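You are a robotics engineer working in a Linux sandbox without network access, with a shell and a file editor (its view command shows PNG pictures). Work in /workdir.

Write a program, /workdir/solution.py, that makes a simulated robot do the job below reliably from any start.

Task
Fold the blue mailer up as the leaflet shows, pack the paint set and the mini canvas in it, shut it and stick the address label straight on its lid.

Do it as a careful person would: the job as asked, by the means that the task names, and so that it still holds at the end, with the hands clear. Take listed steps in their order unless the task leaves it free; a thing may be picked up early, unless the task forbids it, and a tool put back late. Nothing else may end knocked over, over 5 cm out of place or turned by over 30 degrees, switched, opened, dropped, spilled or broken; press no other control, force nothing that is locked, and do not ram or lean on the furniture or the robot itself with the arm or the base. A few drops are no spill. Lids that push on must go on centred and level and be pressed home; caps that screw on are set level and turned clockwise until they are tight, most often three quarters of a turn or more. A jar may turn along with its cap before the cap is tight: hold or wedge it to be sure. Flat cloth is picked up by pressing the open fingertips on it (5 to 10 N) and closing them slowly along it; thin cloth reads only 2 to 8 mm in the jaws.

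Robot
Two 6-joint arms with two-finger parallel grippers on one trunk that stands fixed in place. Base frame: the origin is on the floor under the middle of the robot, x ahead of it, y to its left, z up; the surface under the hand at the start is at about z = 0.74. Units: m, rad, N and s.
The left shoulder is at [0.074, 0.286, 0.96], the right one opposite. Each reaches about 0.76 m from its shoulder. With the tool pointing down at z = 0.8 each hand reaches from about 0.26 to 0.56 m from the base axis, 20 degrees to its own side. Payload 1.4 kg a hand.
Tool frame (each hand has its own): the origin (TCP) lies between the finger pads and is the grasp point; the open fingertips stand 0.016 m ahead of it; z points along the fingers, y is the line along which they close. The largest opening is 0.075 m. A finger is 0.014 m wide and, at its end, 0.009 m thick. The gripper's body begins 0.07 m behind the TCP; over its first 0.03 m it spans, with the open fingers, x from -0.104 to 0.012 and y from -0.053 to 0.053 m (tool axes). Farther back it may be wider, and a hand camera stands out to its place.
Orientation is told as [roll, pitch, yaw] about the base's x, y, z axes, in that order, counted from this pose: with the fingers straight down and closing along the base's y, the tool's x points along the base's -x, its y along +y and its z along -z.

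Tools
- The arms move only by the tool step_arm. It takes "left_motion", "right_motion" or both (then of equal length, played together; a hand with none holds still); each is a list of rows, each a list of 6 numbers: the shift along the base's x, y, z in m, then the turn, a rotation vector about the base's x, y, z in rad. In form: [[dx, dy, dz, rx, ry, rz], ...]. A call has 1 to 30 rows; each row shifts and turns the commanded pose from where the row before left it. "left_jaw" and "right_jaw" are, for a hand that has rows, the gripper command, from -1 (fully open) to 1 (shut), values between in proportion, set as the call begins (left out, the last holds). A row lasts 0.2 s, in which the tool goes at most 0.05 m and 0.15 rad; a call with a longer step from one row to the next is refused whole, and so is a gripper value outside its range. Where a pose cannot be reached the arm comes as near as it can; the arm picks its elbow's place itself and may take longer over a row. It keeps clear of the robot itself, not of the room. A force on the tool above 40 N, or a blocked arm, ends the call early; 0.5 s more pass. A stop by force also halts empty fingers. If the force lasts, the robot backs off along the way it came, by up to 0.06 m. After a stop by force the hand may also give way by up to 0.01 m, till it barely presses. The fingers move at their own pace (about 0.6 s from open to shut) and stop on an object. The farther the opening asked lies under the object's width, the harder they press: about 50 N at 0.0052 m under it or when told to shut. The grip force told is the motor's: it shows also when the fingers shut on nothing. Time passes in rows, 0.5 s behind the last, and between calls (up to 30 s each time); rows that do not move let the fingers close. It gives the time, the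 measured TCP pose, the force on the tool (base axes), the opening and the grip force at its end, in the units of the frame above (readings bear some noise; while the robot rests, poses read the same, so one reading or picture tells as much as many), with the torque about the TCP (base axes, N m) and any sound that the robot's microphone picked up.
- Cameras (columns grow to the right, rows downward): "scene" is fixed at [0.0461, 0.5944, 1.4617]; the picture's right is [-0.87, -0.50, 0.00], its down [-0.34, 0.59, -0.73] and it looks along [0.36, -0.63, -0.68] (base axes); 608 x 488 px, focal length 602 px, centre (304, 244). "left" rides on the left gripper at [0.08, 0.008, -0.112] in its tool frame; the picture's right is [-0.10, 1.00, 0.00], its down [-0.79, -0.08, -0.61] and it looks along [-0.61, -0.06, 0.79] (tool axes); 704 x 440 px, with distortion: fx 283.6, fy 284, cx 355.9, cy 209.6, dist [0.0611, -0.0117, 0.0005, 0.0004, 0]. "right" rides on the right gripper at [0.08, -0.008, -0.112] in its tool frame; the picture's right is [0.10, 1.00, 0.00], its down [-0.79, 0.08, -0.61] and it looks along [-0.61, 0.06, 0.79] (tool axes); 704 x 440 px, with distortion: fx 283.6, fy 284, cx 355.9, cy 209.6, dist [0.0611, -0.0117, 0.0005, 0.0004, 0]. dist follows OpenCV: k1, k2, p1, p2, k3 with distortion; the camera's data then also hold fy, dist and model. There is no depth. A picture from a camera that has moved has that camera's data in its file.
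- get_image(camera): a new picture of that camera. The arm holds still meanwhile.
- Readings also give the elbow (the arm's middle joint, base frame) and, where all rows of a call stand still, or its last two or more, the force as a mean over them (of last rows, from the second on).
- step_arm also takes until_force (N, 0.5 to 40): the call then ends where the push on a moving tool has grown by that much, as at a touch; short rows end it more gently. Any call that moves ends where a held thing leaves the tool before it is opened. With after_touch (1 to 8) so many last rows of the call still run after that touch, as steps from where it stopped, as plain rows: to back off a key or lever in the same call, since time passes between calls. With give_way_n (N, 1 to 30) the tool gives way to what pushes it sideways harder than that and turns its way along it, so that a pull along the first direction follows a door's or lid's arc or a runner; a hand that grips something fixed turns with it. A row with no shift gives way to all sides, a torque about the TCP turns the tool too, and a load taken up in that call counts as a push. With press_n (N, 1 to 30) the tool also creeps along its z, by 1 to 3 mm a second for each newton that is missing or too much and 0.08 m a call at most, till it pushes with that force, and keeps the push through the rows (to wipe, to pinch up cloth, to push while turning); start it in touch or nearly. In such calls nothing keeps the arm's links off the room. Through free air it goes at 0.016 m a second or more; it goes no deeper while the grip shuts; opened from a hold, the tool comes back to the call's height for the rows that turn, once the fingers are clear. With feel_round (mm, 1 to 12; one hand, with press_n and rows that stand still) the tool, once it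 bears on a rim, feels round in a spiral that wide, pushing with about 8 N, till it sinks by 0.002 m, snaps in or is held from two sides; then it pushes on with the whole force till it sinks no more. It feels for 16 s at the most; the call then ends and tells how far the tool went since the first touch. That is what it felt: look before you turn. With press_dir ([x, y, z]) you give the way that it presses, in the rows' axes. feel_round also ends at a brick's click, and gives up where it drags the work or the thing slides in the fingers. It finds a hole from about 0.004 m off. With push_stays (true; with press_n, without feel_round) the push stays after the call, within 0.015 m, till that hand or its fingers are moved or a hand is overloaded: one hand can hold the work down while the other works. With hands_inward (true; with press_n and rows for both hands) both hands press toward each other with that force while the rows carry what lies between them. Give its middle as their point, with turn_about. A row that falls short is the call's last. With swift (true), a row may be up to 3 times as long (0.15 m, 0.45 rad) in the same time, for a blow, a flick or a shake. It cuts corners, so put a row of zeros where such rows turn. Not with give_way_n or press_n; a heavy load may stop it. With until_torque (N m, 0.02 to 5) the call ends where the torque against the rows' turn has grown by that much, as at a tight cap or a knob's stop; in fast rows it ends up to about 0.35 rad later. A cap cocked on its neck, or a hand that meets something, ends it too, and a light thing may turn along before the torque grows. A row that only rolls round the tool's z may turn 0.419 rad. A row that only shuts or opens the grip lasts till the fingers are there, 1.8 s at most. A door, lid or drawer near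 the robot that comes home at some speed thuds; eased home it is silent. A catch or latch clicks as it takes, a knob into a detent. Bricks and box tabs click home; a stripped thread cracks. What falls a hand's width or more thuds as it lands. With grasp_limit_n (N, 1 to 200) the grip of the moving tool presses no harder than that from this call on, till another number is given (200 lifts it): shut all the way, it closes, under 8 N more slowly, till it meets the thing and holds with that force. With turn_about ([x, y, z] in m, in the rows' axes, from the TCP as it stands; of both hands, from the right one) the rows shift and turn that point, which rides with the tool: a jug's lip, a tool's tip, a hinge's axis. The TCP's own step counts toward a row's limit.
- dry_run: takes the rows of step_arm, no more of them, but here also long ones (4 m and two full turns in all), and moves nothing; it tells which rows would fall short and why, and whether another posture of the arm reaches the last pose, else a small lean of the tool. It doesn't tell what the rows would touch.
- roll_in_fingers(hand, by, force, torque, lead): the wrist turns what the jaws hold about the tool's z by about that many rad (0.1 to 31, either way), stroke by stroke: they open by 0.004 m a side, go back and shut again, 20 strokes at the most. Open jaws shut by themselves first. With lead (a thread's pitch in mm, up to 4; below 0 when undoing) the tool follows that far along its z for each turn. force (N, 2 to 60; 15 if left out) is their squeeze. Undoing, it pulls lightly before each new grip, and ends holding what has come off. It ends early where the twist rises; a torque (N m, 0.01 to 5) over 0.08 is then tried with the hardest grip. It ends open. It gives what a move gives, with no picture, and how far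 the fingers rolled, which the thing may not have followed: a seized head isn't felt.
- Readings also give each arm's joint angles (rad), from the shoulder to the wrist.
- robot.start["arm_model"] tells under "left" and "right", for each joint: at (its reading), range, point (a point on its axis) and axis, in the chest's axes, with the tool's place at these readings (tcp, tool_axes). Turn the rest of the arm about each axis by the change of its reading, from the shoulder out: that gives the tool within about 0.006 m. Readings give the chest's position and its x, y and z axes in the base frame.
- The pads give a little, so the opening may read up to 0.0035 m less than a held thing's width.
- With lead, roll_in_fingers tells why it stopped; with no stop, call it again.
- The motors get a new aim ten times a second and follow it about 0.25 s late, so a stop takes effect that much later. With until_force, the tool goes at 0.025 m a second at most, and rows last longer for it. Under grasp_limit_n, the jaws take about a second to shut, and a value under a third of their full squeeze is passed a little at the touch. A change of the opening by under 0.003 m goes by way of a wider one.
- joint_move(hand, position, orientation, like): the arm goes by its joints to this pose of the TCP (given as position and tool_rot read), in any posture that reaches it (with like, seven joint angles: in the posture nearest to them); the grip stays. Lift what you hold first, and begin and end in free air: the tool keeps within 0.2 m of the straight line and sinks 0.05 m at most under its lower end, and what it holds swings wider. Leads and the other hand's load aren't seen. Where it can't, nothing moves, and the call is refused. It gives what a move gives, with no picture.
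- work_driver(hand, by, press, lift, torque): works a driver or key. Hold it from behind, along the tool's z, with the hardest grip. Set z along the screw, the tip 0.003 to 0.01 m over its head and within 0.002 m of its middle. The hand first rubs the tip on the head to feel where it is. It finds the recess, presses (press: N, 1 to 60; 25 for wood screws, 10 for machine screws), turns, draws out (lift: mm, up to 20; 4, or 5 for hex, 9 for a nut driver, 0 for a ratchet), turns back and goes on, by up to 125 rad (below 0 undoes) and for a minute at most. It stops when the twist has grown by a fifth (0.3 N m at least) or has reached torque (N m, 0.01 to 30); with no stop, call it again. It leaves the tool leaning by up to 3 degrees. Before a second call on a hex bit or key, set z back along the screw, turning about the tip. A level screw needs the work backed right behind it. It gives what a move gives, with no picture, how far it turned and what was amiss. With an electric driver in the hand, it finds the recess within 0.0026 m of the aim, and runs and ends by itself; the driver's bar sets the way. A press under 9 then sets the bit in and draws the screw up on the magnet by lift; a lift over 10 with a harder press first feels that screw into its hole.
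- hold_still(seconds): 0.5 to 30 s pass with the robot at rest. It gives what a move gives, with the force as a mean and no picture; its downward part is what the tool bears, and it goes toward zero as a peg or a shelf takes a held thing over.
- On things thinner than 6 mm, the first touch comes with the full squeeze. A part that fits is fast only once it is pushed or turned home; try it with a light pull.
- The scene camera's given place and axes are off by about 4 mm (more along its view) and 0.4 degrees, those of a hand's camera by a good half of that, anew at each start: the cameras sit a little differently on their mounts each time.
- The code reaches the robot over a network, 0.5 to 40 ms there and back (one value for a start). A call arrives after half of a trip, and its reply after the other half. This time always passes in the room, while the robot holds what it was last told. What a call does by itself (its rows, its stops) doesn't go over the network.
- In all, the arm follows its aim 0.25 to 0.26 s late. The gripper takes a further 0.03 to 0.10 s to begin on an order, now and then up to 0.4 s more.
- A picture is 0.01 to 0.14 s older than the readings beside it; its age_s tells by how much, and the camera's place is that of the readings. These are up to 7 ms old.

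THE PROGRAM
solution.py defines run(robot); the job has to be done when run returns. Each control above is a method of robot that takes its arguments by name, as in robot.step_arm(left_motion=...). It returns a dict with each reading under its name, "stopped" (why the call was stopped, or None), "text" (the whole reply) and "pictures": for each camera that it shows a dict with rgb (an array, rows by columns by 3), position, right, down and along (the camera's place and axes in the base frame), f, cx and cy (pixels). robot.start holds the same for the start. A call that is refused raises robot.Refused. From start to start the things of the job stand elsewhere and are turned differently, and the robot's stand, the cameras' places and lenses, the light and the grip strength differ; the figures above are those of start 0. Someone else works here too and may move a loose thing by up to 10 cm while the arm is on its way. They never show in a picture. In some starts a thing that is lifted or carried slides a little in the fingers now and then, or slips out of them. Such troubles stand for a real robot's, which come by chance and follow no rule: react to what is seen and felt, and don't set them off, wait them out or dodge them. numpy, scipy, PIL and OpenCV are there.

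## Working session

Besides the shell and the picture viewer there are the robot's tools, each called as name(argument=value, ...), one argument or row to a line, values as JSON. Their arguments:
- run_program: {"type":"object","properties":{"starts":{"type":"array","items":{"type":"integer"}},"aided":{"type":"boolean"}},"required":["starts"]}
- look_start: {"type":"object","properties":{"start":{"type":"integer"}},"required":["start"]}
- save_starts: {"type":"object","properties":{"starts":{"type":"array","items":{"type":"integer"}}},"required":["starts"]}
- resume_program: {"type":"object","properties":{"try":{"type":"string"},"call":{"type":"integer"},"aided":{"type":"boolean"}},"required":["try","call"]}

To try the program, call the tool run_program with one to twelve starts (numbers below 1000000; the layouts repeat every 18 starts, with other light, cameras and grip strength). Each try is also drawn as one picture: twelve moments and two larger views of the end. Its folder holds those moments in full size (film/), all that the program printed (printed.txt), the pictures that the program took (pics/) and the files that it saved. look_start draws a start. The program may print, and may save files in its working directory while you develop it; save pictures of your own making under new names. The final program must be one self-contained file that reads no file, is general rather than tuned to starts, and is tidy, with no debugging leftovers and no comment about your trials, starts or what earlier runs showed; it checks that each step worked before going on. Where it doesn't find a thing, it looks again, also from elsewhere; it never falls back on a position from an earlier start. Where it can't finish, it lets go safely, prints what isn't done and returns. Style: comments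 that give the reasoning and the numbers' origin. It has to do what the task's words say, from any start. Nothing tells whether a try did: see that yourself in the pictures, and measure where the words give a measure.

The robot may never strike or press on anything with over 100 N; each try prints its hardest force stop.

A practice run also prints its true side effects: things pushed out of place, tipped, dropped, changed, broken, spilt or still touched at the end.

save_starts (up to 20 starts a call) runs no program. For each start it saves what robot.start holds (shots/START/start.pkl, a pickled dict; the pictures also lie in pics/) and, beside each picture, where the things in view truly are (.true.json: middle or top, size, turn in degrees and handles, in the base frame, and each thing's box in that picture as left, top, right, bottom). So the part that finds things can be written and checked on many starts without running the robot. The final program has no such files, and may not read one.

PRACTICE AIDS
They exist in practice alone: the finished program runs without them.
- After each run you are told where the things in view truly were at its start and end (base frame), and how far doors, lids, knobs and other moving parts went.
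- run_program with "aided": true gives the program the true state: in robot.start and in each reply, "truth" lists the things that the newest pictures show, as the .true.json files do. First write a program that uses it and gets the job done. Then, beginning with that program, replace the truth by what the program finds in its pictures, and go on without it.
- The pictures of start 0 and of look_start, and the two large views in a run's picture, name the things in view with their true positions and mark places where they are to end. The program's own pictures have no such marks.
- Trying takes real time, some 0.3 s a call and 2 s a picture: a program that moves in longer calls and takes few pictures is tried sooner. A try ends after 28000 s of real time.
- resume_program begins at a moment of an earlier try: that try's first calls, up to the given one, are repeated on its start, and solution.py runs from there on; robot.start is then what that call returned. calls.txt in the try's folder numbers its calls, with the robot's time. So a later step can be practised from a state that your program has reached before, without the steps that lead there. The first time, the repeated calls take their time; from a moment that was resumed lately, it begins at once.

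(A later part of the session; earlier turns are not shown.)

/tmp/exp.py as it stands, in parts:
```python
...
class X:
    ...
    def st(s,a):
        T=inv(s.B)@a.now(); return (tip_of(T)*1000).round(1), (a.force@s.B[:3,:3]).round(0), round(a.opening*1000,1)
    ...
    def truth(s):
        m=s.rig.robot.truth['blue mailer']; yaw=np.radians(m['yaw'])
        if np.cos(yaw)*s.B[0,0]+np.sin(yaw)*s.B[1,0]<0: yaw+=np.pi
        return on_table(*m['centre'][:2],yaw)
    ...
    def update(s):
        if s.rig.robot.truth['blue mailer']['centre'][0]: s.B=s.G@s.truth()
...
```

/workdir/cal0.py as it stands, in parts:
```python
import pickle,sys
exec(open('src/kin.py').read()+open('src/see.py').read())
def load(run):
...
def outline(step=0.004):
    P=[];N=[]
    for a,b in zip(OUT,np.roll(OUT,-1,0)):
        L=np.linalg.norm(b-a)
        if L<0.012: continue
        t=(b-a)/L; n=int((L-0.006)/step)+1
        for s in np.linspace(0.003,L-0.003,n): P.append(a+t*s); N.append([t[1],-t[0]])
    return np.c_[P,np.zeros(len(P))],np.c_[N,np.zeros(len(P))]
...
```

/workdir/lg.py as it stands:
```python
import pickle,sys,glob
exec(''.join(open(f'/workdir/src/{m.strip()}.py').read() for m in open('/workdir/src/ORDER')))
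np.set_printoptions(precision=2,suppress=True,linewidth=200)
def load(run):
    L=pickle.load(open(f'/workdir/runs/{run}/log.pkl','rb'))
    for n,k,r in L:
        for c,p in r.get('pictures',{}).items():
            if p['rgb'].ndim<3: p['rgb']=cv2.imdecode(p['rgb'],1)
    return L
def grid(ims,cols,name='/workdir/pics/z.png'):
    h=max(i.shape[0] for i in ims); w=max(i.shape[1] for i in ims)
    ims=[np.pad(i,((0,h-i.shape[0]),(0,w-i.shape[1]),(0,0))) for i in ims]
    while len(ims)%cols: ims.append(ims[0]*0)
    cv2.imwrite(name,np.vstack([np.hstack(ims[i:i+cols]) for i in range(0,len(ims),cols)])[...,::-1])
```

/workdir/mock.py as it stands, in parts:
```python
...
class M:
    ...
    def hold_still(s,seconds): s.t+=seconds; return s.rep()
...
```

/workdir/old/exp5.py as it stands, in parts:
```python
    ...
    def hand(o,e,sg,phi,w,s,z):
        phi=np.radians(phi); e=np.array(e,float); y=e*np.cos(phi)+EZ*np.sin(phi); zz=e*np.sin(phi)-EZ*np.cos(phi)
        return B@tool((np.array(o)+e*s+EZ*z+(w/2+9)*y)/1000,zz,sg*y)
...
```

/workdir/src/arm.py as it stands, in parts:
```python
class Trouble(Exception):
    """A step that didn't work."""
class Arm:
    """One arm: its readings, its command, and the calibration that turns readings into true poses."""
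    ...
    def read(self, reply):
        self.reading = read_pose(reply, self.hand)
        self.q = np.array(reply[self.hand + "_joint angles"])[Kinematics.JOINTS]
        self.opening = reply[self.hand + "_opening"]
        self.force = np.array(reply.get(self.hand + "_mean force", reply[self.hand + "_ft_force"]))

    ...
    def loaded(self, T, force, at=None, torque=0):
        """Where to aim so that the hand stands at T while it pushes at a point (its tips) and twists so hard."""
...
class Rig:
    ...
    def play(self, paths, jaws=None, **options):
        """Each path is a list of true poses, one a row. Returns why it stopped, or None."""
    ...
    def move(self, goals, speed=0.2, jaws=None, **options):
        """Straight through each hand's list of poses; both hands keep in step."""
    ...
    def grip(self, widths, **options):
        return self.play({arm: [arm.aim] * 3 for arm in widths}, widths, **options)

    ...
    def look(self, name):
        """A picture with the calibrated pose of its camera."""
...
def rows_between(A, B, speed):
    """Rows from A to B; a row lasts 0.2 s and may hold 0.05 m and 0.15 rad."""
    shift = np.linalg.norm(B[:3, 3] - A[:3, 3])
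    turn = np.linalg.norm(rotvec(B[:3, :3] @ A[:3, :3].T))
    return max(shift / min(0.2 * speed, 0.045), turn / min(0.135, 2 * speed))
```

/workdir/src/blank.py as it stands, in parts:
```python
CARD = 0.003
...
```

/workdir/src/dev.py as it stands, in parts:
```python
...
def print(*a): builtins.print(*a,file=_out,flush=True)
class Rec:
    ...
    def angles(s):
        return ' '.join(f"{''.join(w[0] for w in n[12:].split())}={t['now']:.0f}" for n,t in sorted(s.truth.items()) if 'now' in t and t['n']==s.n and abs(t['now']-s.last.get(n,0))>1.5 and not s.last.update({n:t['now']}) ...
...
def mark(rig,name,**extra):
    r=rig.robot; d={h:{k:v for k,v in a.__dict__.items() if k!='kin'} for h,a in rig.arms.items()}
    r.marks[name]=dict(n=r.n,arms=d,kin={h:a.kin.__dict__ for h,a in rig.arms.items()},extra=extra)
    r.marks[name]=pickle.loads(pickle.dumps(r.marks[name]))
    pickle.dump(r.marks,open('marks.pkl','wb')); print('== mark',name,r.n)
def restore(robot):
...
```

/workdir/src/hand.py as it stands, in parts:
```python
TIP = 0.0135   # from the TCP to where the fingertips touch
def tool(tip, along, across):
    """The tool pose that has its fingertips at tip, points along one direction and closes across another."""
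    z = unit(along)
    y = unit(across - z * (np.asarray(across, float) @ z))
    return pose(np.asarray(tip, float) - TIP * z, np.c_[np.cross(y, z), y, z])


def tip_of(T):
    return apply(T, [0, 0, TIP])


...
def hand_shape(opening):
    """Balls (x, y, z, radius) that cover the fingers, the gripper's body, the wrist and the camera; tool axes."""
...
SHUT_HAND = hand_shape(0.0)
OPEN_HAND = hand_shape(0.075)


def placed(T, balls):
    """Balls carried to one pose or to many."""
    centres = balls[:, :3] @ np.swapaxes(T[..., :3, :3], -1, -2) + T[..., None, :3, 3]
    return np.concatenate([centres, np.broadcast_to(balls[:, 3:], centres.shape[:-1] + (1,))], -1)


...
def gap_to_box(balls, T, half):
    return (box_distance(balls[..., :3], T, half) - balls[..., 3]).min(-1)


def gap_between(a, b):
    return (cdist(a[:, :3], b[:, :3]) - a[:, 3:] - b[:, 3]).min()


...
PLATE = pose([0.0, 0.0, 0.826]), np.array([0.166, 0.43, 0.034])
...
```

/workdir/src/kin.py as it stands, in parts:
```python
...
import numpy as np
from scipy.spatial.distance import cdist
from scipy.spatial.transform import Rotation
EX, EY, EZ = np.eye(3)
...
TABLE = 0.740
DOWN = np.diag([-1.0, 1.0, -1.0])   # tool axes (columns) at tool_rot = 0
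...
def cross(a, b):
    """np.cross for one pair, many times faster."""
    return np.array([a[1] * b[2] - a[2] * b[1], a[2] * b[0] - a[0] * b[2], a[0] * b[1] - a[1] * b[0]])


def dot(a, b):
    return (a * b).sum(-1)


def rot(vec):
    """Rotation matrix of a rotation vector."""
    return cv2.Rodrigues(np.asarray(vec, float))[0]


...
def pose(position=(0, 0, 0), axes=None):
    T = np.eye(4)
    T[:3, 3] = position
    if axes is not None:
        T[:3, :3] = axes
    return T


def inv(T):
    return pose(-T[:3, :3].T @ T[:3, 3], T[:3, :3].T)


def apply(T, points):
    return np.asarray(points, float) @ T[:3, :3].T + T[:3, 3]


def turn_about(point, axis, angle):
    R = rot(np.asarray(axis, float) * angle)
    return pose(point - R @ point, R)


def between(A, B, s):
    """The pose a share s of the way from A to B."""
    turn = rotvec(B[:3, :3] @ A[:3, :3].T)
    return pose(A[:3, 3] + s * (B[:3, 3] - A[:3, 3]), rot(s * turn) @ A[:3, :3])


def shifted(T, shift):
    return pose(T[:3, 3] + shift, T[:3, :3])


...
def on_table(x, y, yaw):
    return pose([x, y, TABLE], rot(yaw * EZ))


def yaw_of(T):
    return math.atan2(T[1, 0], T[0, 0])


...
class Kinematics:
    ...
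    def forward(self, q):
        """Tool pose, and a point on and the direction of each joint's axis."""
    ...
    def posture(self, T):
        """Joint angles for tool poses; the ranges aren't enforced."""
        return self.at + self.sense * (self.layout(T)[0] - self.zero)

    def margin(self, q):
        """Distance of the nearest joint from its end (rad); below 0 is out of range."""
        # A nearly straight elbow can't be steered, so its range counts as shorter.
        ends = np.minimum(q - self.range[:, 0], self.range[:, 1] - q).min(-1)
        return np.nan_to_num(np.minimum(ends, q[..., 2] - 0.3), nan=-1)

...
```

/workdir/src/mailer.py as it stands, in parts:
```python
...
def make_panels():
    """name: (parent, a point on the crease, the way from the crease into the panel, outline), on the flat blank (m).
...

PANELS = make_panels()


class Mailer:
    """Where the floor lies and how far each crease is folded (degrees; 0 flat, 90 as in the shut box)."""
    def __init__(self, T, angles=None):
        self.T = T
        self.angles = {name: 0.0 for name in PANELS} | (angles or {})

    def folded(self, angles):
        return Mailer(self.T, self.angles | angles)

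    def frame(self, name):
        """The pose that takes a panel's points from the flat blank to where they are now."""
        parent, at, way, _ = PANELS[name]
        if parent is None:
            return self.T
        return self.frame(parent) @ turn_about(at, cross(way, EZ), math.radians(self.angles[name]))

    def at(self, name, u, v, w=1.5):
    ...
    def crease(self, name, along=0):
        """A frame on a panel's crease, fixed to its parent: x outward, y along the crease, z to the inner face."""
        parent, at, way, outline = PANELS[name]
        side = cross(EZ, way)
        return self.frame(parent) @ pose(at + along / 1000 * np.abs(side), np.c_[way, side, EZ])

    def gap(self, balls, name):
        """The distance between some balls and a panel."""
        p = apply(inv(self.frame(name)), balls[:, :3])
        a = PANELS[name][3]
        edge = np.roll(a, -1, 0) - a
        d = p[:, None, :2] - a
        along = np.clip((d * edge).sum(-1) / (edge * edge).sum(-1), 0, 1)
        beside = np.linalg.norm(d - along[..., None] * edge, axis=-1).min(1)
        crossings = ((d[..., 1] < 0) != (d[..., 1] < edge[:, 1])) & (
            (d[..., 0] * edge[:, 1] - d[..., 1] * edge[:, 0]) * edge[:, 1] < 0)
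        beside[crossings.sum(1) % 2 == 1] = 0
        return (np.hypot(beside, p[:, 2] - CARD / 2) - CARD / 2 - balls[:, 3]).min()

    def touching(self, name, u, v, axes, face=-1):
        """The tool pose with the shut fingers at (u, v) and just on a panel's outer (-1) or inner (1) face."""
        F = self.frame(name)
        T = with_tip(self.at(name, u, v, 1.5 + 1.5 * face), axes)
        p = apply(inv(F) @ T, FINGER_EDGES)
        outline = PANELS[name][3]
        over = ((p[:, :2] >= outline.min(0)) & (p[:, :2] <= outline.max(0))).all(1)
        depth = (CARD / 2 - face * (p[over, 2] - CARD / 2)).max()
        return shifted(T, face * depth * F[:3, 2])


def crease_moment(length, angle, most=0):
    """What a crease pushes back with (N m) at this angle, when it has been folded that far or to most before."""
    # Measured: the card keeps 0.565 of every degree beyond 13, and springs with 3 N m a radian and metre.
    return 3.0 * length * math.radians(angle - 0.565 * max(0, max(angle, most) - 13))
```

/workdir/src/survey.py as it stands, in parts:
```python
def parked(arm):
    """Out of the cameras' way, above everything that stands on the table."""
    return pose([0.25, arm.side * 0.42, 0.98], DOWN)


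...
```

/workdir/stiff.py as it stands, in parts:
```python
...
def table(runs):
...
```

```bash
cd /workdir && python3 - <<'E'
s=open('src/mailer.py').read()
i=s.index('    def gap(self'); j=s.index('    def touching')
s=s[:i]+'''    def gap(self, balls, skip=()):
        """The distance between some balls and the panels; a little short off their corners."""
        gaps = []
        for name in PANELS:
            if name not in skip:
                p = apply(inv(self.frame(name)), balls[..., :3])
                normals, offsets = SIDES[name]
                beside = np.maximum((p[..., :2] @ normals.T - offsets).max(-1), 0)
                gaps.append((np.hypot(beside, p[..., 2] - CARD / 2) - CARD / 2 - balls[..., 3]).min(-1))
        return np.min(gaps, 0)

    def rims(self):
        """Points along the edges of all panels, as balls."""
        points = np.vstack([apply(self.frame(name), EDGES[name]) for name in PANELS])
        return np.c_[points, np.zeros(len(points))]

'''+s[j:]
s=s.replace('''PANELS = make_panels()
''','''def hull_sides(outline):
    corners = outline[ConvexHull(outline).vertices]
    along = np.roll(corners, -1, 0) - corners
    normals = np.c_[along[:, 1], -along[:, 0]] / np.linalg.norm(along, axis=1)[:, None]
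    return normals, dot(normals, corners)


def along_outline(outline, step):
    points = [np.linspace(a, b, int(np.linalg.norm(b - a) / step) + 1, endpoint=False)
              for a, b in zip(outline, np.roll(outline, -1, 0))]
    return np.pad(np.vstack(points), ((0, 0), (0, 1)), constant_values=CARD / 2)


PANELS = make_panels()
SIDES = {name: hull_sides(panel[3]) for name, panel in PANELS.items()}
EDGES = {name: along_outline(panel[3], 0.025) for name, panel in PANELS.items()}
''')
s=s.replace('''    def frame(self, name):''','''    def moved(self, T):
        return Mailer(T, self.angles)

    def frame(self, name):''')
s=s.replace('''        parent, at, way, _ = PANELS[name]
        if parent is None:
            return self.T
        return self.frame(parent) @ turn_about(at, cross(way, EZ), math.radians(self.angles[name]))
''','''        if name not in self.frames:
            parent, at, way, _ = PANELS[name]
            self.frames[name] = self.frame(parent) @ turn_about(at, cross(way, EZ), math.radians(self.angles[name]))
        return self.frames[name]
''').replace('''| (angles or {})
''','''| (angles or {})
        self.frames = {"floor": T}
''')
s=s.replace('''

def crease_moment''','''
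    def grasping(self, name, u, v, flip, tilt=0):
        """The tool pose with the jaws across a panel, coming over its free edge, tilted in the panel's plane."""
        F = self.frame(name)[:3, :3]
        return tool(self.at(name, u, v), -F @ rot(math.radians(tilt) * EZ) @ PANELS[name][2], flip * F[:, 2])

    def leaning(self, toward, lean, facing):
        """Tool axes: the fingers' flat side faces one way, then the wrist leans toward another (degrees from u)."""
        axis = rot(math.radians(toward) * EZ) @ EY
        return self.T[:3, :3] @ rot(math.radians(lean) * axis) @ rot(math.radians(facing - 180) * EZ) @ DOWN


def crease_moment''')
open('src/mailer.py','w').write(s)
s=open('src/kin.py').read()
s=s.replace('''from scipy.spatial.distance''','''from scipy import ndimage, sparse
from scipy.sparse.csgraph import dijkstra
from scipy.spatial import ConvexHull
from scipy.spatial.distance''')
open('src/kin.py','w').write(s)
E
cat > src/plan.py <<'E'


class Room:
    """The table and how far each point above it is from the things that stand there."""
    CELL = 0.007
    CORNER = np.array([0.0, -0.77, TABLE])
    SHAPE = (130, 220)

    def __init__(self, heights, table):
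        self.heights, self.table = heights, table
        self.set_things([])

    @classmethod
    def cells(cls):
        return np.dstack([*(np.indices(cls.SHAPE) * cls.CELL + cls.CORNER[:2, None, None]), np.full(cls.SHAPE, TABLE)])

    def set_things(self, boxes):
        """Adds loose things, each a pose and its half sizes, to what stands fixed."""
        heights = self.heights.copy()
        for T, half in boxes:
            under = (np.abs(apply(inv(T), self.cells()))[..., :2] < half[:2]).all(-1)
            heights[under] = np.maximum(heights[under], T[2, 3] + half[2] - TABLE)
        free = (np.arange(80) + 0.5) * self.CELL > heights[..., None]
        self.field = (ndimage.distance_transform_edt(free) - 0.5).astype(np.float32) * self.CELL

    def index(self, points):
        cell = np.rint((points[..., :3] - self.CORNER) / self.CELL).astype(int)
        return tuple(np.clip(cell[..., k], 0, n - 1) for k, n in enumerate(self.field.shape))

    def gap(self, balls):
        return (self.field[self.index(balls)] - balls[..., 3]).min(-1)

    def bears(self, points):
        return self.table[self.index(points)[:2]].all(-1)


# A clearance of GOOD covers what the arms' calibration and their sag leave open; under TIGHT nothing is tried.
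GOOD, TIGHT = 0.014, 0.005
PARKED = {side: (pose([0.19, side * 0.41, 1.17]), np.array([0.18, 0.085, 0.21])) for side in (1, -1)}


class Way:
    """One hand's part in a step: key poses in the mailer's frame, the first of them in free air."""

    def __init__(self, poses, shape, cost=0.0, **how):
        self.poses, self.shape, self.cost = np.array(poses), shape, cost
        self.__dict__.update(how)

    def clearance(self, arm, stations, room, alone):
        T = stations[:, None] @ self.poses
        gap = np.full(len(stations), 1.0)
        for k in range(len(self.poses)):
            ok = gap > TIGHT
            gap[ok] = np.minimum(gap[ok], 0.1 * arm.kin.margin(arm.kin.posture(T[ok, k])))
        for k in range(len(self.poses)):
            ok = gap > TIGHT
            balls = arm.kin.shape(T[ok, k], self.shape[::3])
            gap[ok] = np.min([gap[ok], room.gap(balls), gap_to_box(balls, *PLATE)], 0)
            if alone:
                gap[ok] = np.minimum(gap[ok], gap_to_box(balls, *PARKED[-arm.side]))
        return gap


class Step:
    """Something to be done to the mailer. It offers ways for the working hand and for one that holds."""
    name = ""
    support = [(0, 0)]   # places on the blank (mm) that need the table under them

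    def ways(self, m):
        raise NotImplementedError

    def holds(self, m):
        return None

    def states(self, m):
        return [m]


class Choice:
    """The best way of doing a step, for each of many places of the mailer (stations)."""

    def __init__(self, step, bench, stations):
        self.step, self.stations = step, stations
        m, room = bench.mailer.moved(np.eye(4)), bench.room
        self.arms = list(bench.rig.arms.values())
        self.ways, self.holds = step.ways(m), step.holds(m)
        self.space = np.where(room.bears(placed(stations, np.pad(step.support, ((0, 0), (0, 2))) / 1000)), 1.0, -1.0)
        for state in step.states(m):
            # The card may come nearer to things than a hand may: where it lies is known better.
            self.space = np.minimum(self.space, mailer_gap(state, stations, room) + 0.008)
        self.work = self.values(self.ways, self.space > TIGHT, room, self.holds is None)
        self.value = self.work.max((0, 1))
        if self.holds is not None:
            self.hold = self.values(self.holds, self.value > TIGHT, room, False)
            self.value = np.minimum(self.work.max(1), self.hold.max(1)[::-1]).max(0)

    def values(self, ways, wanted, room, alone):
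        """Clearance less cost, by arm, way and station."""
        out = np.full((2, max(1, len(ways)), len(wanted)), -1.0)
        for (a, arm), (w, way) in itertools.product(enumerate(self.arms), enumerate(ways)):
            gap = np.minimum(way.clearance(arm, self.stations[wanted], room, alone), self.space[wanted])
            out[a, w, wanted] = np.minimum(gap, 2 * GOOD) - way.cost
        return out

    def best(self, k):
        """At one station: the value, the working arm and its way, the holding arm and its way."""
        best = (-1.0, None, None, None, None)
        S = self.stations[k]
        for flat in np.argsort(-self.work[..., k], None)[:12]:
            a, w = np.unravel_index(flat, self.work.shape[:2])
            value = self.work[a, w, k]
            if value <= max(best[0], TIGHT):
                break
            arm, way, other = self.arms[a], self.ways[w], self.arms[1 - a]
            if self.holds is None:
                return value, arm, way, None, None
            swept = cKDTree(arm.kin.shape(S @ way.poses, way.shape)[:, :-7, :3].reshape(-1, 3))
            wrist = arm.kin.shape(S @ way.poses, way.shape)
            wrist = wrist[wrist[..., 3] > 0.01]
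            for h in np.argsort(-self.hold[1 - a, :, k])[:40]:
                if self.hold[1 - a, h, k] <= max(best[0], TIGHT):
                    break
                balls = other.kin.shape(S @ self.holds[h].poses[-1], SHUT_HAND)
                apart = min((swept.query(balls[:, :3])[0] - balls[:, 3]).min() - 0.007, gap_between(wrist, balls))
                both = min(value, self.hold[1 - a, h, k], apart)
                if both > best[0]:
                    best = (both, arm, way, other, self.holds[h])
        return best


def mailer_gap(m, stations, room):
    """How far the mailer is from the things on the table, and from the robot, at each station."""
    gaps = []
    for part in np.array_split(stations, len(stations) // 2000 + 1):
        balls = placed(part, m.rims())
        # The robot keeps its hands some 0.02 m from its shelf; the card needs no such margin.
        gaps.append(np.minimum(room.gap(balls), gap_to_box(balls, *PLATE) + 0.012))
    return np.concatenate(gaps)


def handles(m):
    """Grasps on standing flaps by which the mailer can be slid about."""
    spots = [("front", u, -84) for u in (-35, 35)] + [("tuck", 0, 232)]
    spots += [(("inner", s), s * 188, 0) for s in (1, -1)] + [(("wing", s), s * 104, 160) for s in (1, -1)]
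    ways = []
    for (name, u, v), flip, tilt in itertools.product(spots, (1, -1), (0, -20, 20)):
        lying = m.frame(PANELS[name][0])[2, 2] > 0.98
        if lying and 55 < m.angles[name] < 110:
            G = m.grasping(name, u, v, flip, tilt)
            poses = [shifted(G, -0.055 * G[:3, 2]), G]
            if m.gap(placed(np.array(poses), AJAR_HAND), [name]).min() > 0.005:
                ways.append(Way(poses, AJAR_HAND, abs(tilt) * 1e-4, name=name, spot=(u, v), flip=flip, tilt=tilt))
    return ways


class Routes:
    """The stations that the mailer can be slid to, with what it takes to get there."""
    STEP = (0.015, 0.015, math.radians(7.5))
    REGRASP = 25   # as costly as so many steps

    def __init__(self, bench):
        m, room = bench.mailer.moved(np.eye(4)), bench.room
        here = np.r_[bench.mailer.T[:2, 3], yaw_of(bench.mailer.T)]
        spans = [np.arange(min(0, round((low - at) / step)), max(0, round((high - at) / step)) + 1)
                 for at, step, low, high in zip(here, self.STEP, (0.2, -0.34), (0.54, 0.22))] + [np.arange(48)]
        index = np.stack(np.meshgrid(*spans, indexing="ij"), -1)
        stations = np.array([on_table(*p) for p in here + index.reshape(-1, 3) * self.STEP])
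        first = np.flatnonzero(~index.reshape(-1, 3).any(1))[0]
        gap = mailer_gap(m, stations, room)
        middle = placed(stations, np.array([[0, 0.02, 0, 0], [0, 0.06, 0, 0]]))
        free = (gap >= min(0.004, gap[first])) & room.bears(middle)
        free[first] = True
        number = np.where(free, np.cumsum(free) - 1, -1).reshape(index.shape[:3])
        self.stations, self.gap, self.first, n = stations[free], gap[free], number.ravel()[first], free.sum()
        self.grasps = [(arm, way) for arm in bench.rig.arms.values() for way in handles(m)]
        # One layer of the graph for the mailer let go, and one for each grasp.
        padded = np.pad(number, ((1, 1), (1, 1), (0, 0)), constant_values=-1)
        steps = [(np.roll(padded, d, (0, 1, 2))[1:-1, 1:-1][number >= 0], np.linalg.norm(d))
                 for d in itertools.product((-1, 0, 1), repeat=3) if d > (0, 0, 0)]
        near = np.clip(1 - self.gap / 0.015, 0, 2) * 6
        edges = [(np.zeros(0, int),) * 3]
        for layer, (arm, way) in enumerate(self.grasps, 1):
            reach = way.clearance(arm, self.stations, room, True)
            ok = reach > 0.01
            a = np.flatnonzero(ok)
            edges.append((a, a + layer * n, self.REGRASP * (0.5 + 100 * way.cost) + 0 * a))
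            for b, length in steps:
                a = np.flatnonzero(ok & (b >= 0) & ok[b])
                edges.append((a + layer * n, b[a] + layer * n, length * (1 + near[a] + near[b[a]])))
        a, b, cost = map(np.concatenate, zip(*edges))
        graph = sparse.csr_matrix((cost, (a, b)), shape=(n * (len(self.grasps) + 1),) * 2)
        cost, self.before = dijkstra(graph, False, self.first, True)
        self.cost = cost[:n]

    def first_stroke(self, goal):
        """The grasp and the stations of the first part of the way to a station, and whether that is all of it."""
        nodes, n = [goal], len(self.stations)
        while nodes[-1] != self.first:
            nodes.append(self.before[nodes[-1]])
        stroke = list(itertools.takewhile(lambda node: node >= n, nodes[-2::-1]))
        return self.grasps[stroke[0] // n - 1], self.stations[np.array(stroke) % n], len(stroke) == len(nodes) - 2
E
sed -i 's/from scipy.spatial import ConvexHull/from scipy.spatial import ConvexHull, cKDTree/' src/kin.py
sed -i 's/^OPEN_HAND = hand_shape(0.075)/AJAR_HAND = hand_shape(0.03)\nOPEN_HAND = hand_shape(0.075)/' src/hand.py
cat > src/bench.py <<'E'


class Bench:
    """The robot with what it knows of the table and the mailer."""

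    def __init__(self, rig, room, mailer):
        self.rig, self.room, self.mailer = rig, room, mailer
        self.arms = list(rig.arms.values())

    def other(self, arm):
        return self.rig.right if arm is self.rig.left else self.rig.left

    def clear(self, arm, poses, shape):
        """The clearance of each pose from the room, the robot and the mailer."""
        balls = arm.kin.shape(np.array(poses), shape)
        other = self.other(arm)
        beside = other.kin.shape(other.aim, hand_shape(other.opening))
        return np.min([self.room.gap(balls), gap_to_box(balls, *PLATE), self.mailer.gap(balls),
                       [gap_between(b, beside) for b in balls], 0.02 + arm.kin.margin(arm.kin.posture(np.array(poses)))],
                      0)

    def travel(self, arm, target, width=None):
        """To a pose through free air: by the joints, lifted and drawn back as far as it takes."""
        shape = hand_shape(max(arm.opening, width or 0))
        start, end = arm.kin.posture(arm.aim), arm.kin.posture(target)
        if arm.kin.margin(end) < 0:
            raise Trouble(f"the {arm.hand} hand can't reach {np.round(target[:3, 3], 3)}")
        start = arm.q if np.isnan(start).any() else start
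        share = np.linspace(0, 1, 21)
        direct = [arm.kin.forward(start + s * (end - start))[0] for s in share]
        direct = [between(arm.aim @ inv(direct[0]) @ T, T, s) for s, T in zip(share, direct)]
        bulge = np.minimum(1, 5 * np.minimum(share, 1 - share))
        best = (-np.inf, None)
        for up, back, out in DETOURS:
            path = [shifted(T, b * np.array([-back, arm.side * out, up])) for b, T in zip(bulge, direct)]
            gaps = self.clear(arm, path, shape)
            spare = (gaps - np.minimum(0.02, np.interp(share, [0, 0.2, 0.8, 1], [gaps[0], 0.02, 0.02, gaps[-1]]))).min()
            if spare > best[0] + 0.002:
                best = (spare, path)
            if spare > -0.002:
                break
        if best[0] < -0.018:
            raise Trouble(f"the {arm.hand} hand finds no free way")
        self.rig.play({arm: thinned(best[1], 0.25)}, None if width is None else {arm: width})

    def park(self, *arms):
        for arm in arms or self.arms:
            if np.linalg.norm(arm.aim - parked(arm)) > 0.01:
                self.travel(arm, parked(arm))

    def slide(self, arm, way, stations):
        """Takes the mailer by a standing flap and slides it through some stations."""
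        rig, start = self.rig, stations[0]
        above, grasp = way.poses
        self.park(self.other(arm))
        self.travel(arm, start @ above, 0.03)
        rig.move({arm: start @ grasp}, speed=0.12)
        rig.grip({arm: 0}, grasp_limit_n=30)
        held = 0.001 < arm.opening < 0.006
        if held:
            rig.play({arm: thinned([shifted(S @ grasp, 0.002 * EZ) for S in stations] + [stations[-1] @ grasp], 0.12)})
            self.mailer = self.mailer.moved(stations[-1])
        rig.grip({arm: 0.03})
        rig.move({arm: self.mailer.T @ above}, speed=0.15)
        return held

    def arrange(self, steps):
        """Slides the mailer, if need be, to where one of some steps can be done; gives that step and its plan."""
        for attempt in range(8):
            choices = [Choice(step, self, self.mailer.T[None]) for step in steps]
            here, step = max(((c.best(0), c.step) for c in choices), key=lambda o: o[0][0])
            if here[0] > (GOOD if attempt == 0 else 0.009):
                return step, here[1:]
            routes = Routes(self)
            reached = np.flatnonzero(np.isfinite(routes.cost))
            choices = [Choice(step, self, routes.stations[reached]) for step in steps]
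            # A station counts by the steps that it serves well, less the trouble of getting there.
            worth = lambda value: np.where(value > TIGHT, np.minimum(value / (1.5 * GOOD), 1) ** 2, 0)
            total = lambda worths: worths.max(0) + 0.25 * worths.sum(0)
            hope = total(np.array([worth(c.value) for c in choices])) - routes.cost[reached] / 300
            best = (-np.inf, None, None)
            for k in np.argsort(-hope)[:400]:
                if hope[k] < best[0] + 0.03:
                    break
                values = np.array([c.best(k)[0] for c in choices])
                score = total(worth(values)) - routes.cost[reached[k]] / 300
                if values.max() > TIGHT and score > best[0]:
                    best = (score, reached[k], values)
            if best[1] is None:
                raise Trouble("there is no room to " + steps[0].name)
            if best[1] == routes.first:
                return step, here[1:]
            debug('station', routes.stations[best[1]][:2, 3], round(math.degrees(yaw_of(routes.stations[best[1]]))), best[2] * 1000, routes.cost[best[1]])
            (arm, way), stations, _ = routes.first_stroke(best[1])
            self.slide(arm, way, stations)
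            self.look(arm)
        raise Trouble("the mailer can't be brought into place to " + steps[0].name)

    def do(self, steps):
        """Does some steps in the order that their places suggest."""
        steps = list(steps)
        while steps:
            step, (arm, way, holder, hold) = self.arrange(steps)
            debug('--', step.name, arm.hand, {k: v for k, v in way.__dict__.items() if k not in ('poses', 'shape')}, hold and hold.key)
            if holder is None:
                self.park(self.other(arm))
            step.run(self, arm, way, holder, hold)
            steps.remove(step)

    def press(self, arm, hold, force):
        """Holds the mailer down with shut fingertips."""
        above, T = self.mailer.T @ hold.poses
        if self.clear(arm, [above, T], SHUT_HAND).min() < -1 or gap_between(
                arm.kin.shape(T, SHUT_HAND), self.other(arm).kin.shape(self.other(arm).aim, OPEN_HAND)) < 0.04:
            self.park(self.other(arm))
        self.travel(arm, above, 0)
        self.rig.move({arm: shifted(T, -0.012 * T[:3, 2])}, speed=0.15)
        self.rig.move({arm: [shifted(T, -0.003 * EZ), arm.loaded(T, -force * EZ)]}, speed=0.06)
        arm.retreat = [T, above]

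    def let_go(self, arm):
        self.rig.move({arm: arm.retreat}, speed=0.15)


# Ways round: how far up, back to the robot and out to the arm's own side; the shortest first.
DETOURS = sorted(itertools.product((0, 0.03, 0.06, 0.1, 0.15), (0, 0.04, 0.08, -0.04), (0, 0.06, 0.12)),
                 key=np.linalg.norm)


def thinned(poses, speed):
    """Rows at a steady speed along closely spaced poses."""
    length = np.cumsum([0] + [rows_between(A, B, speed) + 1e-6 for A, B in zip(poses, poses[1:])])
    places = np.interp(np.linspace(0, length[-1], math.ceil(length[-1]) + 1)[1:], length, np.arange(len(poses)))
    return [between(poses[min(int(s), len(poses) - 2)], poses[min(int(s), len(poses) - 2) + 1],
                    s - min(int(s), len(poses) - 2)) for s in places]
E
cat > src/fold.py <<'E'


def straddle(crease, inner, lean, width, flip):
    """The hand with its jaws across a crease: the inner pad's tip at (outward, up), leaning inward by lean degrees."""
    R = rot(-math.radians(lean) * EY)
    return crease @ tool(np.array([inner[0], 0, inner[1]]) + R[:, 0] * width / 2, -R[:, 2], flip * R[:, 0])


def standing(crease, at, lean, width, flip, above=0.0):
    """The same with the inner finger standing on the card; as it leans it rolls onto its tip's far corner."""
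    turn, thick = math.radians(lean), 0.0076
    inner = (at - thick * (1 - math.cos(turn)), CARD / 2 + above + thick * max(0, math.sin(turn)))
    return straddle(crease, inner, lean, width, flip)


def floor_holds(m, states, spots):
    """Ways to hold the mailer down with shut fingertips, clear of the panels in all these states."""
    slants = [(0, 0)] + list(itertools.product(range(0, 360, 45), (17, 32)))
    keys = list(itertools.product(spots, slants, range(0, 360, 45)))
    poses = np.array([m.touching(*spot, m.leaning(*slant, facing), 1) for spot, slant, facing in keys])
    above = poses @ pose([0, 0, -0.1])
    upper = SHUT_HAND[SHUT_HAND[:, 2] < 0]
    gap = np.min([state.gap(placed(poses, upper)) for state in states]
                 + [m.gap(placed(poses @ pose([0, 0, -d]), SHUT_HAND)) for d in (0.03, 0.06, 0.1)], 0)
    return [Way([A, T], SHUT_HAND, key[1][1] * 1e-4 + max(0, 0.009 - g), key=key)
            for A, T, key, g in zip(above, poses, keys, gap) if g > 0.005]


class Crease(Step):
    """Folds a flap of the flat blank with one hand.

    One finger holds the card down at the crease, the other takes the flap's cut edge by friction, and the hand
    rocks. Each stroke leaves the flap steeper, until the edge slides up the pad and the jaws shut on the flap.
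    """
    ROCK = 42   # less gains too little a stroke against the card's spring-back

    def __init__(self, flap, length, places, goal=None):
        self.flap, self.length, self.places, self.goal = flap, length / 1000, places, goal
        self.name = f"crease the {flap if isinstance(flap, str) else flap[0]} flap"

    def states(self, m):
        return [m, m.folded({self.flap: 90})]

    def ways(self, m):
        ways = []
        for along, flip in itertools.product(self.places, (1, -1)):
            C = m.crease(self.flap, along)
            poses = [standing(C, -0.01, 0, 0.075, flip, 0.075), standing(C, -0.004, 0, 0.075, flip),
                     standing(C, -0.004, self.ROCK, 0.075, flip), standing(C, -0.004, self.ROCK, 0, flip)]
            if self.goal:
                poses.append(standing(C, -0.048, 30, 0.04, flip))
            upper = OPEN_HAND[OPEN_HAND[:, 2] < -0.02]
            if m.gap(placed(np.array(poses), upper), [self.flap]).min() > 0.006:
                ways.append(Way(poses, OPEN_HAND, along=along, flip=flip))
        self.support = [1000 * apply(m.crease(self.flap, along), [out, 0, 0])[:2]
                        for along in self.places for out in (-0.015, 0.02)]
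        return ways

    def run(self, bench, arm, way, *_):
        rig = bench.rig

        def aim(lean, width, force=0, above=0.0, at=-0.004):
            C = bench.mailer.crease(self.flap, way.along)
            T = standing(C, at, lean, width, way.flip, above)
            return arm.loaded(T, -force * EZ, apply(C, [at - 0.004, 0, CARD / 2]) if lean >= 0 else None)

        def rock(width, force):
            rig.move({arm: [aim(lean, width - 0.00012 * lean * (width > 0.01), force)
                            for lean in np.linspace(0, self.ROCK, 6)]}, speed=0.06)

        def come_back():
            rig.play({arm: [aim(self.ROCK, (arm.opening + 0.075) / 2, 10)] + [aim(self.ROCK, 0.075, 5)] * 2},
                     {arm: 0.075})
            rig.move({arm: [aim(self.ROCK, 0.075, 0, 0.004), aim(self.ROCK / 2, 0.075, 0, 0.006),
                            aim(0, 0.075, 0, 0.008)]}, speed=0.1)

        bench.travel(arm, bench.mailer.T @ way.poses[0], 0.075)
        for _ in range(7):
            rest = bench.mailer.angles[self.flap]
            width = self.length * math.cos(math.radians(rest)) + 0.004
            wide = min(0.075, width + 0.012)
            # On the flat card the outer finger must reach down to the table, 3 mm under the inner one.
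            lean, at = -3.5 if rest < 10 else 0, -0.004 - (wide - width) / 2
            rig.move({arm: aim(lean, wide, 0, 0.008, at)}, speed=0.15, jaws={arm: wide})
            rig.move({arm: [aim(lean, wide, 0, -0.002, at), aim(lean, wide, 14, 0, at)]}, speed=0.08)
            rig.play({arm: [aim(lean, width, 14)]}, {arm: width - 0.001}, grasp_limit_n=30)
            for _ in range(6):
                ask, before = width - 0.012, width
                rig.play({arm: [aim(lean, (width + ask) / 2 if rest > 25 else width, 16)] * 2}, {arm: ask},
                         grasp_limit_n=11 if rest < 25 else 16)
                width = arm.opening
                if width < 0.7 * self.length or (width > before - 0.003 and arm.squeeze > 7):
                    break
            if width < 0.7 * self.length:
                for width in np.linspace(width, 0, 4)[1:]:
                    rig.play({arm: [aim(0, max(width, CARD), 10, at=-0.004 if width else -0.002)] * 2}, {arm: width},
                             grasp_limit_n=25)
                rock(CARD, 14)
                rig.move({arm: [aim(lean, CARD, 10) for lean in (20, 0, -15)]}, speed=0.1)
                rig.play({arm: [aim(-15, 0.03, 0, 0.008, -0.012)] * 2}, {arm: 0.03})
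                rig.move({arm: aim(0, 0.075, 0, 0.008, -0.03)}, jaws={arm: 0.075})
            else:
                rock(width, 20)
                come_back()
            bench.look(arm)
            if bench.mailer.angles[self.flap] > 57:
                break
        else:
            raise Trouble("a flap doesn't stay up")
        if self.goal:
            self.fold_over(bench, arm, way)
        rig.move({arm: shifted(arm.aim, 0.075 * EZ)}, speed=0.15)
        bench.look(arm)

    def fold_over(self, bench, arm, way):
        """The inner finger holds the card down farther in, and the outer one pushes the flap over toward it."""
        rig, C = bench.rig, bench.mailer.crease(self.flap, way.along)
        rest = math.radians(bench.mailer.angles[self.flap])
        at = -min(0.048, 0.07 - self.length * math.cos(rest))
        hinge = np.array([at - 0.0076, CARD / 2])

        def aim(angle):
            """The outer fingertip on the flap, 0.035 m from the crease."""
            turn = math.radians(angle)
            tip = 0.035 * np.array([math.cos(turn), math.sin(turn)]) + CARD / 2 * np.array([math.sin(turn), -math.cos(turn)])
            chord = tip - hinge
            lean = math.atan2(chord[1], chord[0])
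            width = np.linalg.norm(chord) - 0.0076
            T = standing(C, at, math.degrees(lean), width, way.flip)
            return arm.loaded(T, -14 * EZ, apply(C, [hinge[0], 0, hinge[1]])), width

        rig.move({arm: [standing(C, at, 0, 0.075, way.flip, 0.008), standing(C, at, 0, 0.075, way.flip, -0.002),
                        arm.loaded(standing(C, at, 0, 0.075, way.flip), -12 * EZ)]}, speed=0.08, jaws={arm: 0.075})
        for angle in np.arange(self.goal, 80, -12)[::-1]:
            T, width = aim(angle)
            rig.move({arm: T}, speed=0.08, jaws={arm: width}, grasp_limit_n=40)
            debug_look(bench, arm, angle, width)
        rig.robot.hold_still(seconds=5)
        for angle in (self.goal - 20, 120, 100):
            T, width = aim(angle)
            rig.move({arm: T}, speed=0.1, jaws={arm: width})
        rig.move({arm: standing(C, at, 5, 0.075, way.flip, 0.005)}, speed=0.1, jaws={arm: 0.075})


class BackWall(Step):
    """Lifts the lid by its flap, takes hold of the lid itself and pushes the back wall over with it."""
    name = "fold the back wall"
    support = [(0, 0), (0, 49), (0, -30)]
    LIFT = [(0, 90), (20, 68), (40, 46), (60, 24), (80, 0)]                # back wall, tuck flap
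    PUSH = np.array([(80, 0), (92, -18), (105, -36), (120, -55), (141, -78), (160, -92)])   # back wall, lid
    GOAL = 141   # beyond this the ears' roots meet the side flaps

    def pushed(self, m, angle):
        return m.folded({"back": angle, "lid": np.interp(angle, *self.PUSH.T), "tuck": 0})

    def states(self, m):
        return [m.folded({"back": b, "lid": 0, "tuck": t}) for b, t in self.LIFT] + [
            self.pushed(m, 110), self.pushed(m, self.GOAL), m.folded({"back": 76, "lid": -40, "tuck": 15})]

    def holds(self, m):
        return floor_holds(m, self.states(m), [("floor", u, v) for u, v in ((-35, -12), (0, -20), (35, -12))])

    def ways(self, m):
        ways = []
        for u, flip, tilt in itertools.product((-25, 25), (1, -1), (0, -20, 20)):
            first = m.grasping("tuck", u, 210, flip, tilt)
            lift = [m.folded({"back": b, "lid": 0, "tuck": t}).grasping("tuck", u, 210, flip, tilt) for b, t in self.LIFT]
            push = [self.on_lid(m, b, u, 182, flip, tilt, bias) for b, bias in ((80, 22), (110, 0), (self.GOAL, 0))]
            last = self.on_lid(m, 95, u, 182, flip, tilt)
            poses = [shifted(first, -0.06 * first[:3, 2]), first] + lift[::2] + push + [shifted(last, -0.085 * last[:3, 2])]
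            if self.pushed(m, 110).gap(placed(push[1], AJAR_HAND), ["lid", "tuck"]) > 0.004:
                ways.append(Way(poses, AJAR_HAND, abs(tilt) * 1e-4, u=u, flip=flip, tilt=tilt))
        return ways

    def on_lid(self, m, angle, u, v, flip, tilt, bias=0):
        """The grasp on the lid; bias turns the hand so that it bends the lid backward."""
        m = self.pushed(m, angle)
        return turn_about(m.at("lid", 0, v + 10), m.way("lid", -1, 0, 0), math.radians(bias)) @ m.grasping(
            "lid", u, v, flip, tilt)

    def run(self, bench, arm, way, holder, hold):
        rig, m = bench.rig, bench.mailer
        how = (way.flip, way.tilt)
        bench.press(holder, hold, 16)
        bench.travel(arm, m.T @ way.poses[0], 0.03)
        rig.move({arm: m.T @ way.poses[1]}, speed=0.1)
        rig.grip({arm: 0}, grasp_limit_n=200)
        rig.move({arm: [m.folded({"back": b, "lid": 0, "tuck": t}).grasping("tuck", way.u, 210, *how)
                        for b, t in self.LIFT]}, speed=0.1)
        debug_look(bench, arm, 'lifted')
        rig.grip({arm: 0.008})
        rig.move({arm: self.on_lid(m, 80, way.u, 182, *how)}, speed=0.06)
        rig.grip({arm: 0})
        debug_look(bench, arm, 'deep')
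        wall = 0.0592

        def tips():
            return apply(inv(m.crease("back")), tip_of(arm.now()))[[0, 2]]

        depth = np.linalg.norm(tips()) - wall + 0.001
        v = 108.2 + 1000 * depth

        def wall_angle():
            bend = math.acos(np.clip((tips() @ tips() - wall ** 2 - depth ** 2) / (2 * wall * depth), -1, 1))
            return math.degrees(math.atan2(*tips()[::-1]) + math.atan2(depth * math.sin(bend), wall + depth * math.cos(bend)))

        def aim(angle, bias=0):
            """With the load that the two creases put on the hand."""
            now = self.pushed(m, angle)
            bend = -now.angles["lid"]
            twist = crease_moment(0.157, bend)
            push = (crease_moment(0.17, angle) + twist) / wall * now.way("back", 0, 0, 1)
            return arm.loaded(self.on_lid(m, angle, way.u, v, *how, bias), 0.7 * push, now.at("lid", way.u, 108.2),
                              0.7 * twist * now.way("lid", -1, 0, 0))

        # Wall and lid are in line and could give either way: pull them taut and bend the lid back first.
        taut = -0.004 * self.on_lid(m, 80, way.u, v, *how)[:3, 2]
        rig.move({arm: [shifted(self.on_lid(m, 80, way.u, v, *how, bias), taut) for bias in (0, 22)]}, speed=0.08)
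        debug_look(bench, arm, 'bias')
        angle = 122
        rig.move({arm: [aim(92, 18), aim(105, 10), aim(angle, 3)]}, speed=0.06)
        for _ in range(6):
            debug_look(bench, arm, angle, wall_angle())
            if wall_angle() > self.GOAL - 1.5:
                break
            angle = min(angle + 0.8 * (self.GOAL - wall_angle()), 150)
            rig.move({arm: [aim(angle)] * 2}, speed=0.06)
        rig.robot.hold_still(seconds=5)
        rig.move({arm: [self.on_lid(m, angle, way.u, v, *how) for angle in (130, 110)]
                  + [m.folded({"back": 85, "lid": -40}).grasping("lid", way.u, v, *how)]}, speed=0.08)
        rig.grip({arm: 0.02})
        rig.move({arm: shifted(arm.aim, -0.085 * arm.aim[:3, 2])}, speed=0.15)
        bench.let_go(holder)
        bench.look(arm)
E
python3 - <<'E'
s=open('/workdir/src/arm.py').read()
s=s.replace('''        self.force = np''','''        self.squeeze = reply[self.hand + "_gripper_force"]
        self.force = np''')
open('/workdir/src/arm.py','w').write(s)
E
printf 'plan\nbench\nfold\n' >> src/ORDER
cp x.py x_old.py; cat > x.py <<'E'

def short(n):
    w=n[12:].split(); s={'left':-1,'right':1}.get(w[0])
    k=' '.join(w[1:] if s else w); k={'front wall':'front','back wall':'back','tuck flap':'tuck','lid wing':'wing','outer wall':'outer','wall top':'top','inner wall':'inner'}.get(k,k)
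    return (k,s) if s else k
def debug(*a): print(*[round(v,3) if isinstance(v,float) else v for v in a])
def peek(b,arm=None):
    r=b.rig.robot; n0=r.n
    for c in ['scene']+([arm.hand] if arm else []): b.rig.look(c)
    for v in r.truth.values():
        if v['n']>n0: v['n']=r.n
    return r.truth['blue mailer']
def debug_look(b,arm,*a):
    m=peek(b,arm); M=b.mailer.T
    debug('  ',*a,(tip_of(inv(M)@arm.now())*1000).round(1),(arm.force@M[:3,:3]).round(0),round(arm.opening*1000,1),round(arm.squeeze),b.rig.robot.angles(),m['centre'][:2],m['yaw'],m['tilt'] or '',b.rig.reply.get('stopped') or '')
def true_look(b,arm=None):
    m=peek(b,arm); r=b.rig.robot; yaw=np.radians(m['yaw']); B=b.mailer.T
    if np.cos(yaw)*B[0,0]+np.sin(yaw)*B[1,0]<0: yaw+=np.pi
    b.mailer=Mailer(b.G@on_table(*m['centre'][:2],yaw),b.mailer.angles|{short(n):t['now'] for n,t in r.truth.items() if 'now' in t and t['n']==r.n})
    debug('   look',r.angles(),m['centre'][:2],m['yaw'],m['tilt'] or '','' if m['n']==r.n else 'OLD')
Bench.look=true_look
def room10():
    c=Room.cells(); h=np.zeros(Room.SHAPE); h=np.where(c[...,0]>0.59,np.minimum(0.3,0.02+(c[...,0]-0.59)*3),h); h[c[...,1]<-0.50]=0.18
    room=Room(h,c[...,0]>0.19)
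    bx=lambda x,y,a,s: (pose([x,y,TABLE+s[2]/2],rot(np.radians(a)*EZ)),np.array(s)/2)
    room.set_things([bx(0.39,0.245,0,(0.145,0.12,0.076)),bx(0.496,-0.4,36,(0.11,0.038,0.018)),bx(0.255,-0.41,147,(0.076,0.051,0.017))]); return room
def begin(robot):
    rig,ex=restore(robot); b=Bench(rig,room10(),Mailer(ex['B'],ex.get('angles'))); b.G=ex['G']
    for a in b.arms: a.read(robot.start)
    b.look(); return b,rig,rig.left,rig.right
def keep(b,name): mark(b.rig,name,B=b.mailer.T,G=b.G,angles=b.mailer.angles)
def creases():
    return [Crease('front',59.2,(-30,30),141),Crease('tuck',52.3,(-25,25))]+[Crease(('inner',s),57.9,(-22,22)) for s in (1,-1)]+[Crease(('wing',s),51,(163.7,),165) for s in (1,-1)]
E
cat > st.py <<'E'
exec(open('lg.py').read()); exec(open('x.py').read())
start=pickle.load(open('shots/10/start.pkl','rb'))
class FakeRig: pass
rig=FakeRig(); L,R=rig.left,rig.right=Arm(start,'left'),Arm(start,'right'); rig.arms={'left':L,'right':R}
E
cat > t7.py <<'E'
exec(open('st.py').read())
t=time.time(); b=Bench(rig,room10(),Mailer(on_table(0.345,-0.136,0))); print(time.time()-t)
def slide(arm,way,st): print('  slide',arm.hand,way.name,len(st)); b.mailer=b.mailer.moved(st[-1])
b.slide=slide; b.look=lambda a=None:None; b.park=lambda *a:None
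Crease.run=lambda s,b,*a: setattr(b,'mailer',b.mailer.folded({s.flap:80 if s.goal else 66})) or print(round(time.time()-t))
BackWall.run=lambda s,b,*a: setattr(b,'mailer',s.states(b.mailer)[-1]) or print(round(time.time()-t))
b.do(creases()); b.do([BackWall()])
E
python3 t7.py
```

```text
2.07430100440979Traceback (most recent call last):
  File "/workdir/t7.py", line 7, in <module>
    b.do(creases()); b.do([BackWall()])
    ~~~~^^^^^^^^^^^
  File "<string>", line 1140, in do
  File "<string>", line 1127, in arrange
Trouble: there is no room to crease the front flap
```

```bash
cd /workdir && cat > t8.py <<'E'
exec(open('st.py').read())
b=Bench(rig,room10(),Mailer(on_table(0.345,-0.136,0)))
for s in creases():
    c=Choice(s,b,b.mailer.T[None]); print(s.name,len(c.ways),c.space,c.work[...,0]*1000)
s=creases()[0]; c=Choice(s,b,b.mailer.T[None])
print(mailer_gap(b.mailer.moved(np.eye(4)),b.mailer.T[None],b.room), b.room.gap(b.mailer.rims()),gap_to_box(b.mailer.rims(),*PLATE))
for w in c.ways:
    T=b.mailer.T@w.poses; balls=R.kin.shape(T,w.shape); print(R.kin.margin(R.kin.posture(T)),b.room.gap(balls),gap_to_box(balls,*PLATE),gap_to_box(balls,*PARKED[1]))
E
python3 t8.py
```

```text
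crease the front flap 0 [0.04] [[-1000.]
 [-1000.]]
crease the tuck flap 0 [0.04] [[-1000.]
 [-1000.]]
crease the inner flap 0 [0.04] [[-1000.]
 [-1000.]]
crease the inner flap 0 [-1.] [[-1000.]
 [-1000.]]
crease the wing flap 0 [0.04] [[-1000.]
 [-1000.]]
crease the wing flap 0 [0.04] [[-1000.]
 [-1000.]]
[0.03] 0.03150000050663948 0.05050000000000002
```

```bash
cd /workdir && cat > t8.py <<'E'
exec(open('st.py').read())
m=Mailer(np.eye(4)); C=m.crease('front',30)
poses = [standing(C, -0.01, 0, 0.075, 1, 0.075), standing(C, -0.004, 0, 0.075, 1),standing(C, -0.004, 42, 0.075, 1), standing(C, -0.004, 42, 0, 1)]
b=placed(np.array(poses),OPEN_HAND[OPEN_HAND[:, 2] < -0.02]); print(m.gap(b)*1000,(b[...,2]-b[...,3]).min(1)*1000)
E
python3 t8.py
```

```text
[111.07  36.07  21.63  -3.46] [114.07  39.07  24.63  -0.46]
```

```bash
cd /workdir && python3 - <<'E'
s=open('src/fold.py').read()
s=s.replace('''            upper = OPEN_HAND[OPEN_HAND[:, 2] < -0.02]
            if m.gap(placed(np.array(poses), upper), [self.flap]).min() > 0.006:
''','''            balls = [placed(T, upper(OPEN_HAND if k < 3 else SHUT_HAND, 0.03)) for k, T in enumerate(poses)]
            if m.gap(np.vstack(balls), [self.flap]) > 0.006:
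''').replace('''    upper = SHUT_HAND[SHUT_HAND[:, 2] < 0]
''','').replace("placed(poses, upper))","placed(poses, upper(SHUT_HAND, 0.012)))")
open('src/fold.py','w').write(s)
s=open('src/hand.py').read()
s=s.replace('''def placed(''','''def upper(hand, beyond):
    """The hand without its fingertips."""
    return hand[hand[:, 2] < TIP - beyond]


def placed(''')
open('src/hand.py','w').write(s)
E
python3 t7.py
```

```text
1.7871110439300537
-- crease the front flap right {'cost': 0.0, 'along': 30, 'flip': -1} None
2
-- crease the wing flap left {'cost': 0.0, 'along': 163.7, 'flip': 1} None
2
-- crease the tuck flap right {'cost': 0.0, 'along': -25, 'flip': 1} None
2
station [ 0.36 -0.14] -45 [   23.36    28.   -1000.  ] 31.414
  slide right front 7
-- crease the inner flap right {'cost': 0.0, 'along': 22, 'flip': 1} None
15
-- crease the inner flap right {'cost': 0.0, 'along': -22, 'flip': -1} None
15
station [ 0.43 -0.14] 52 [24.81] 40.071
  slide right front 14
-- crease the wing flap left {'cost': 0.0, 'along': 163.7, 'flip': -1} None
35Traceback (most recent call last):
  File "/workdir/t7.py", line 7, in <module>
    b.do(creases()); b.do([BackWall()])
                     ~~~~^^^^^^^^^^^^^^
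  File "<string>", line 1145, in do
  File "<string>", line 1132, in arrange
Trouble: there is no room to fold the back wall
```

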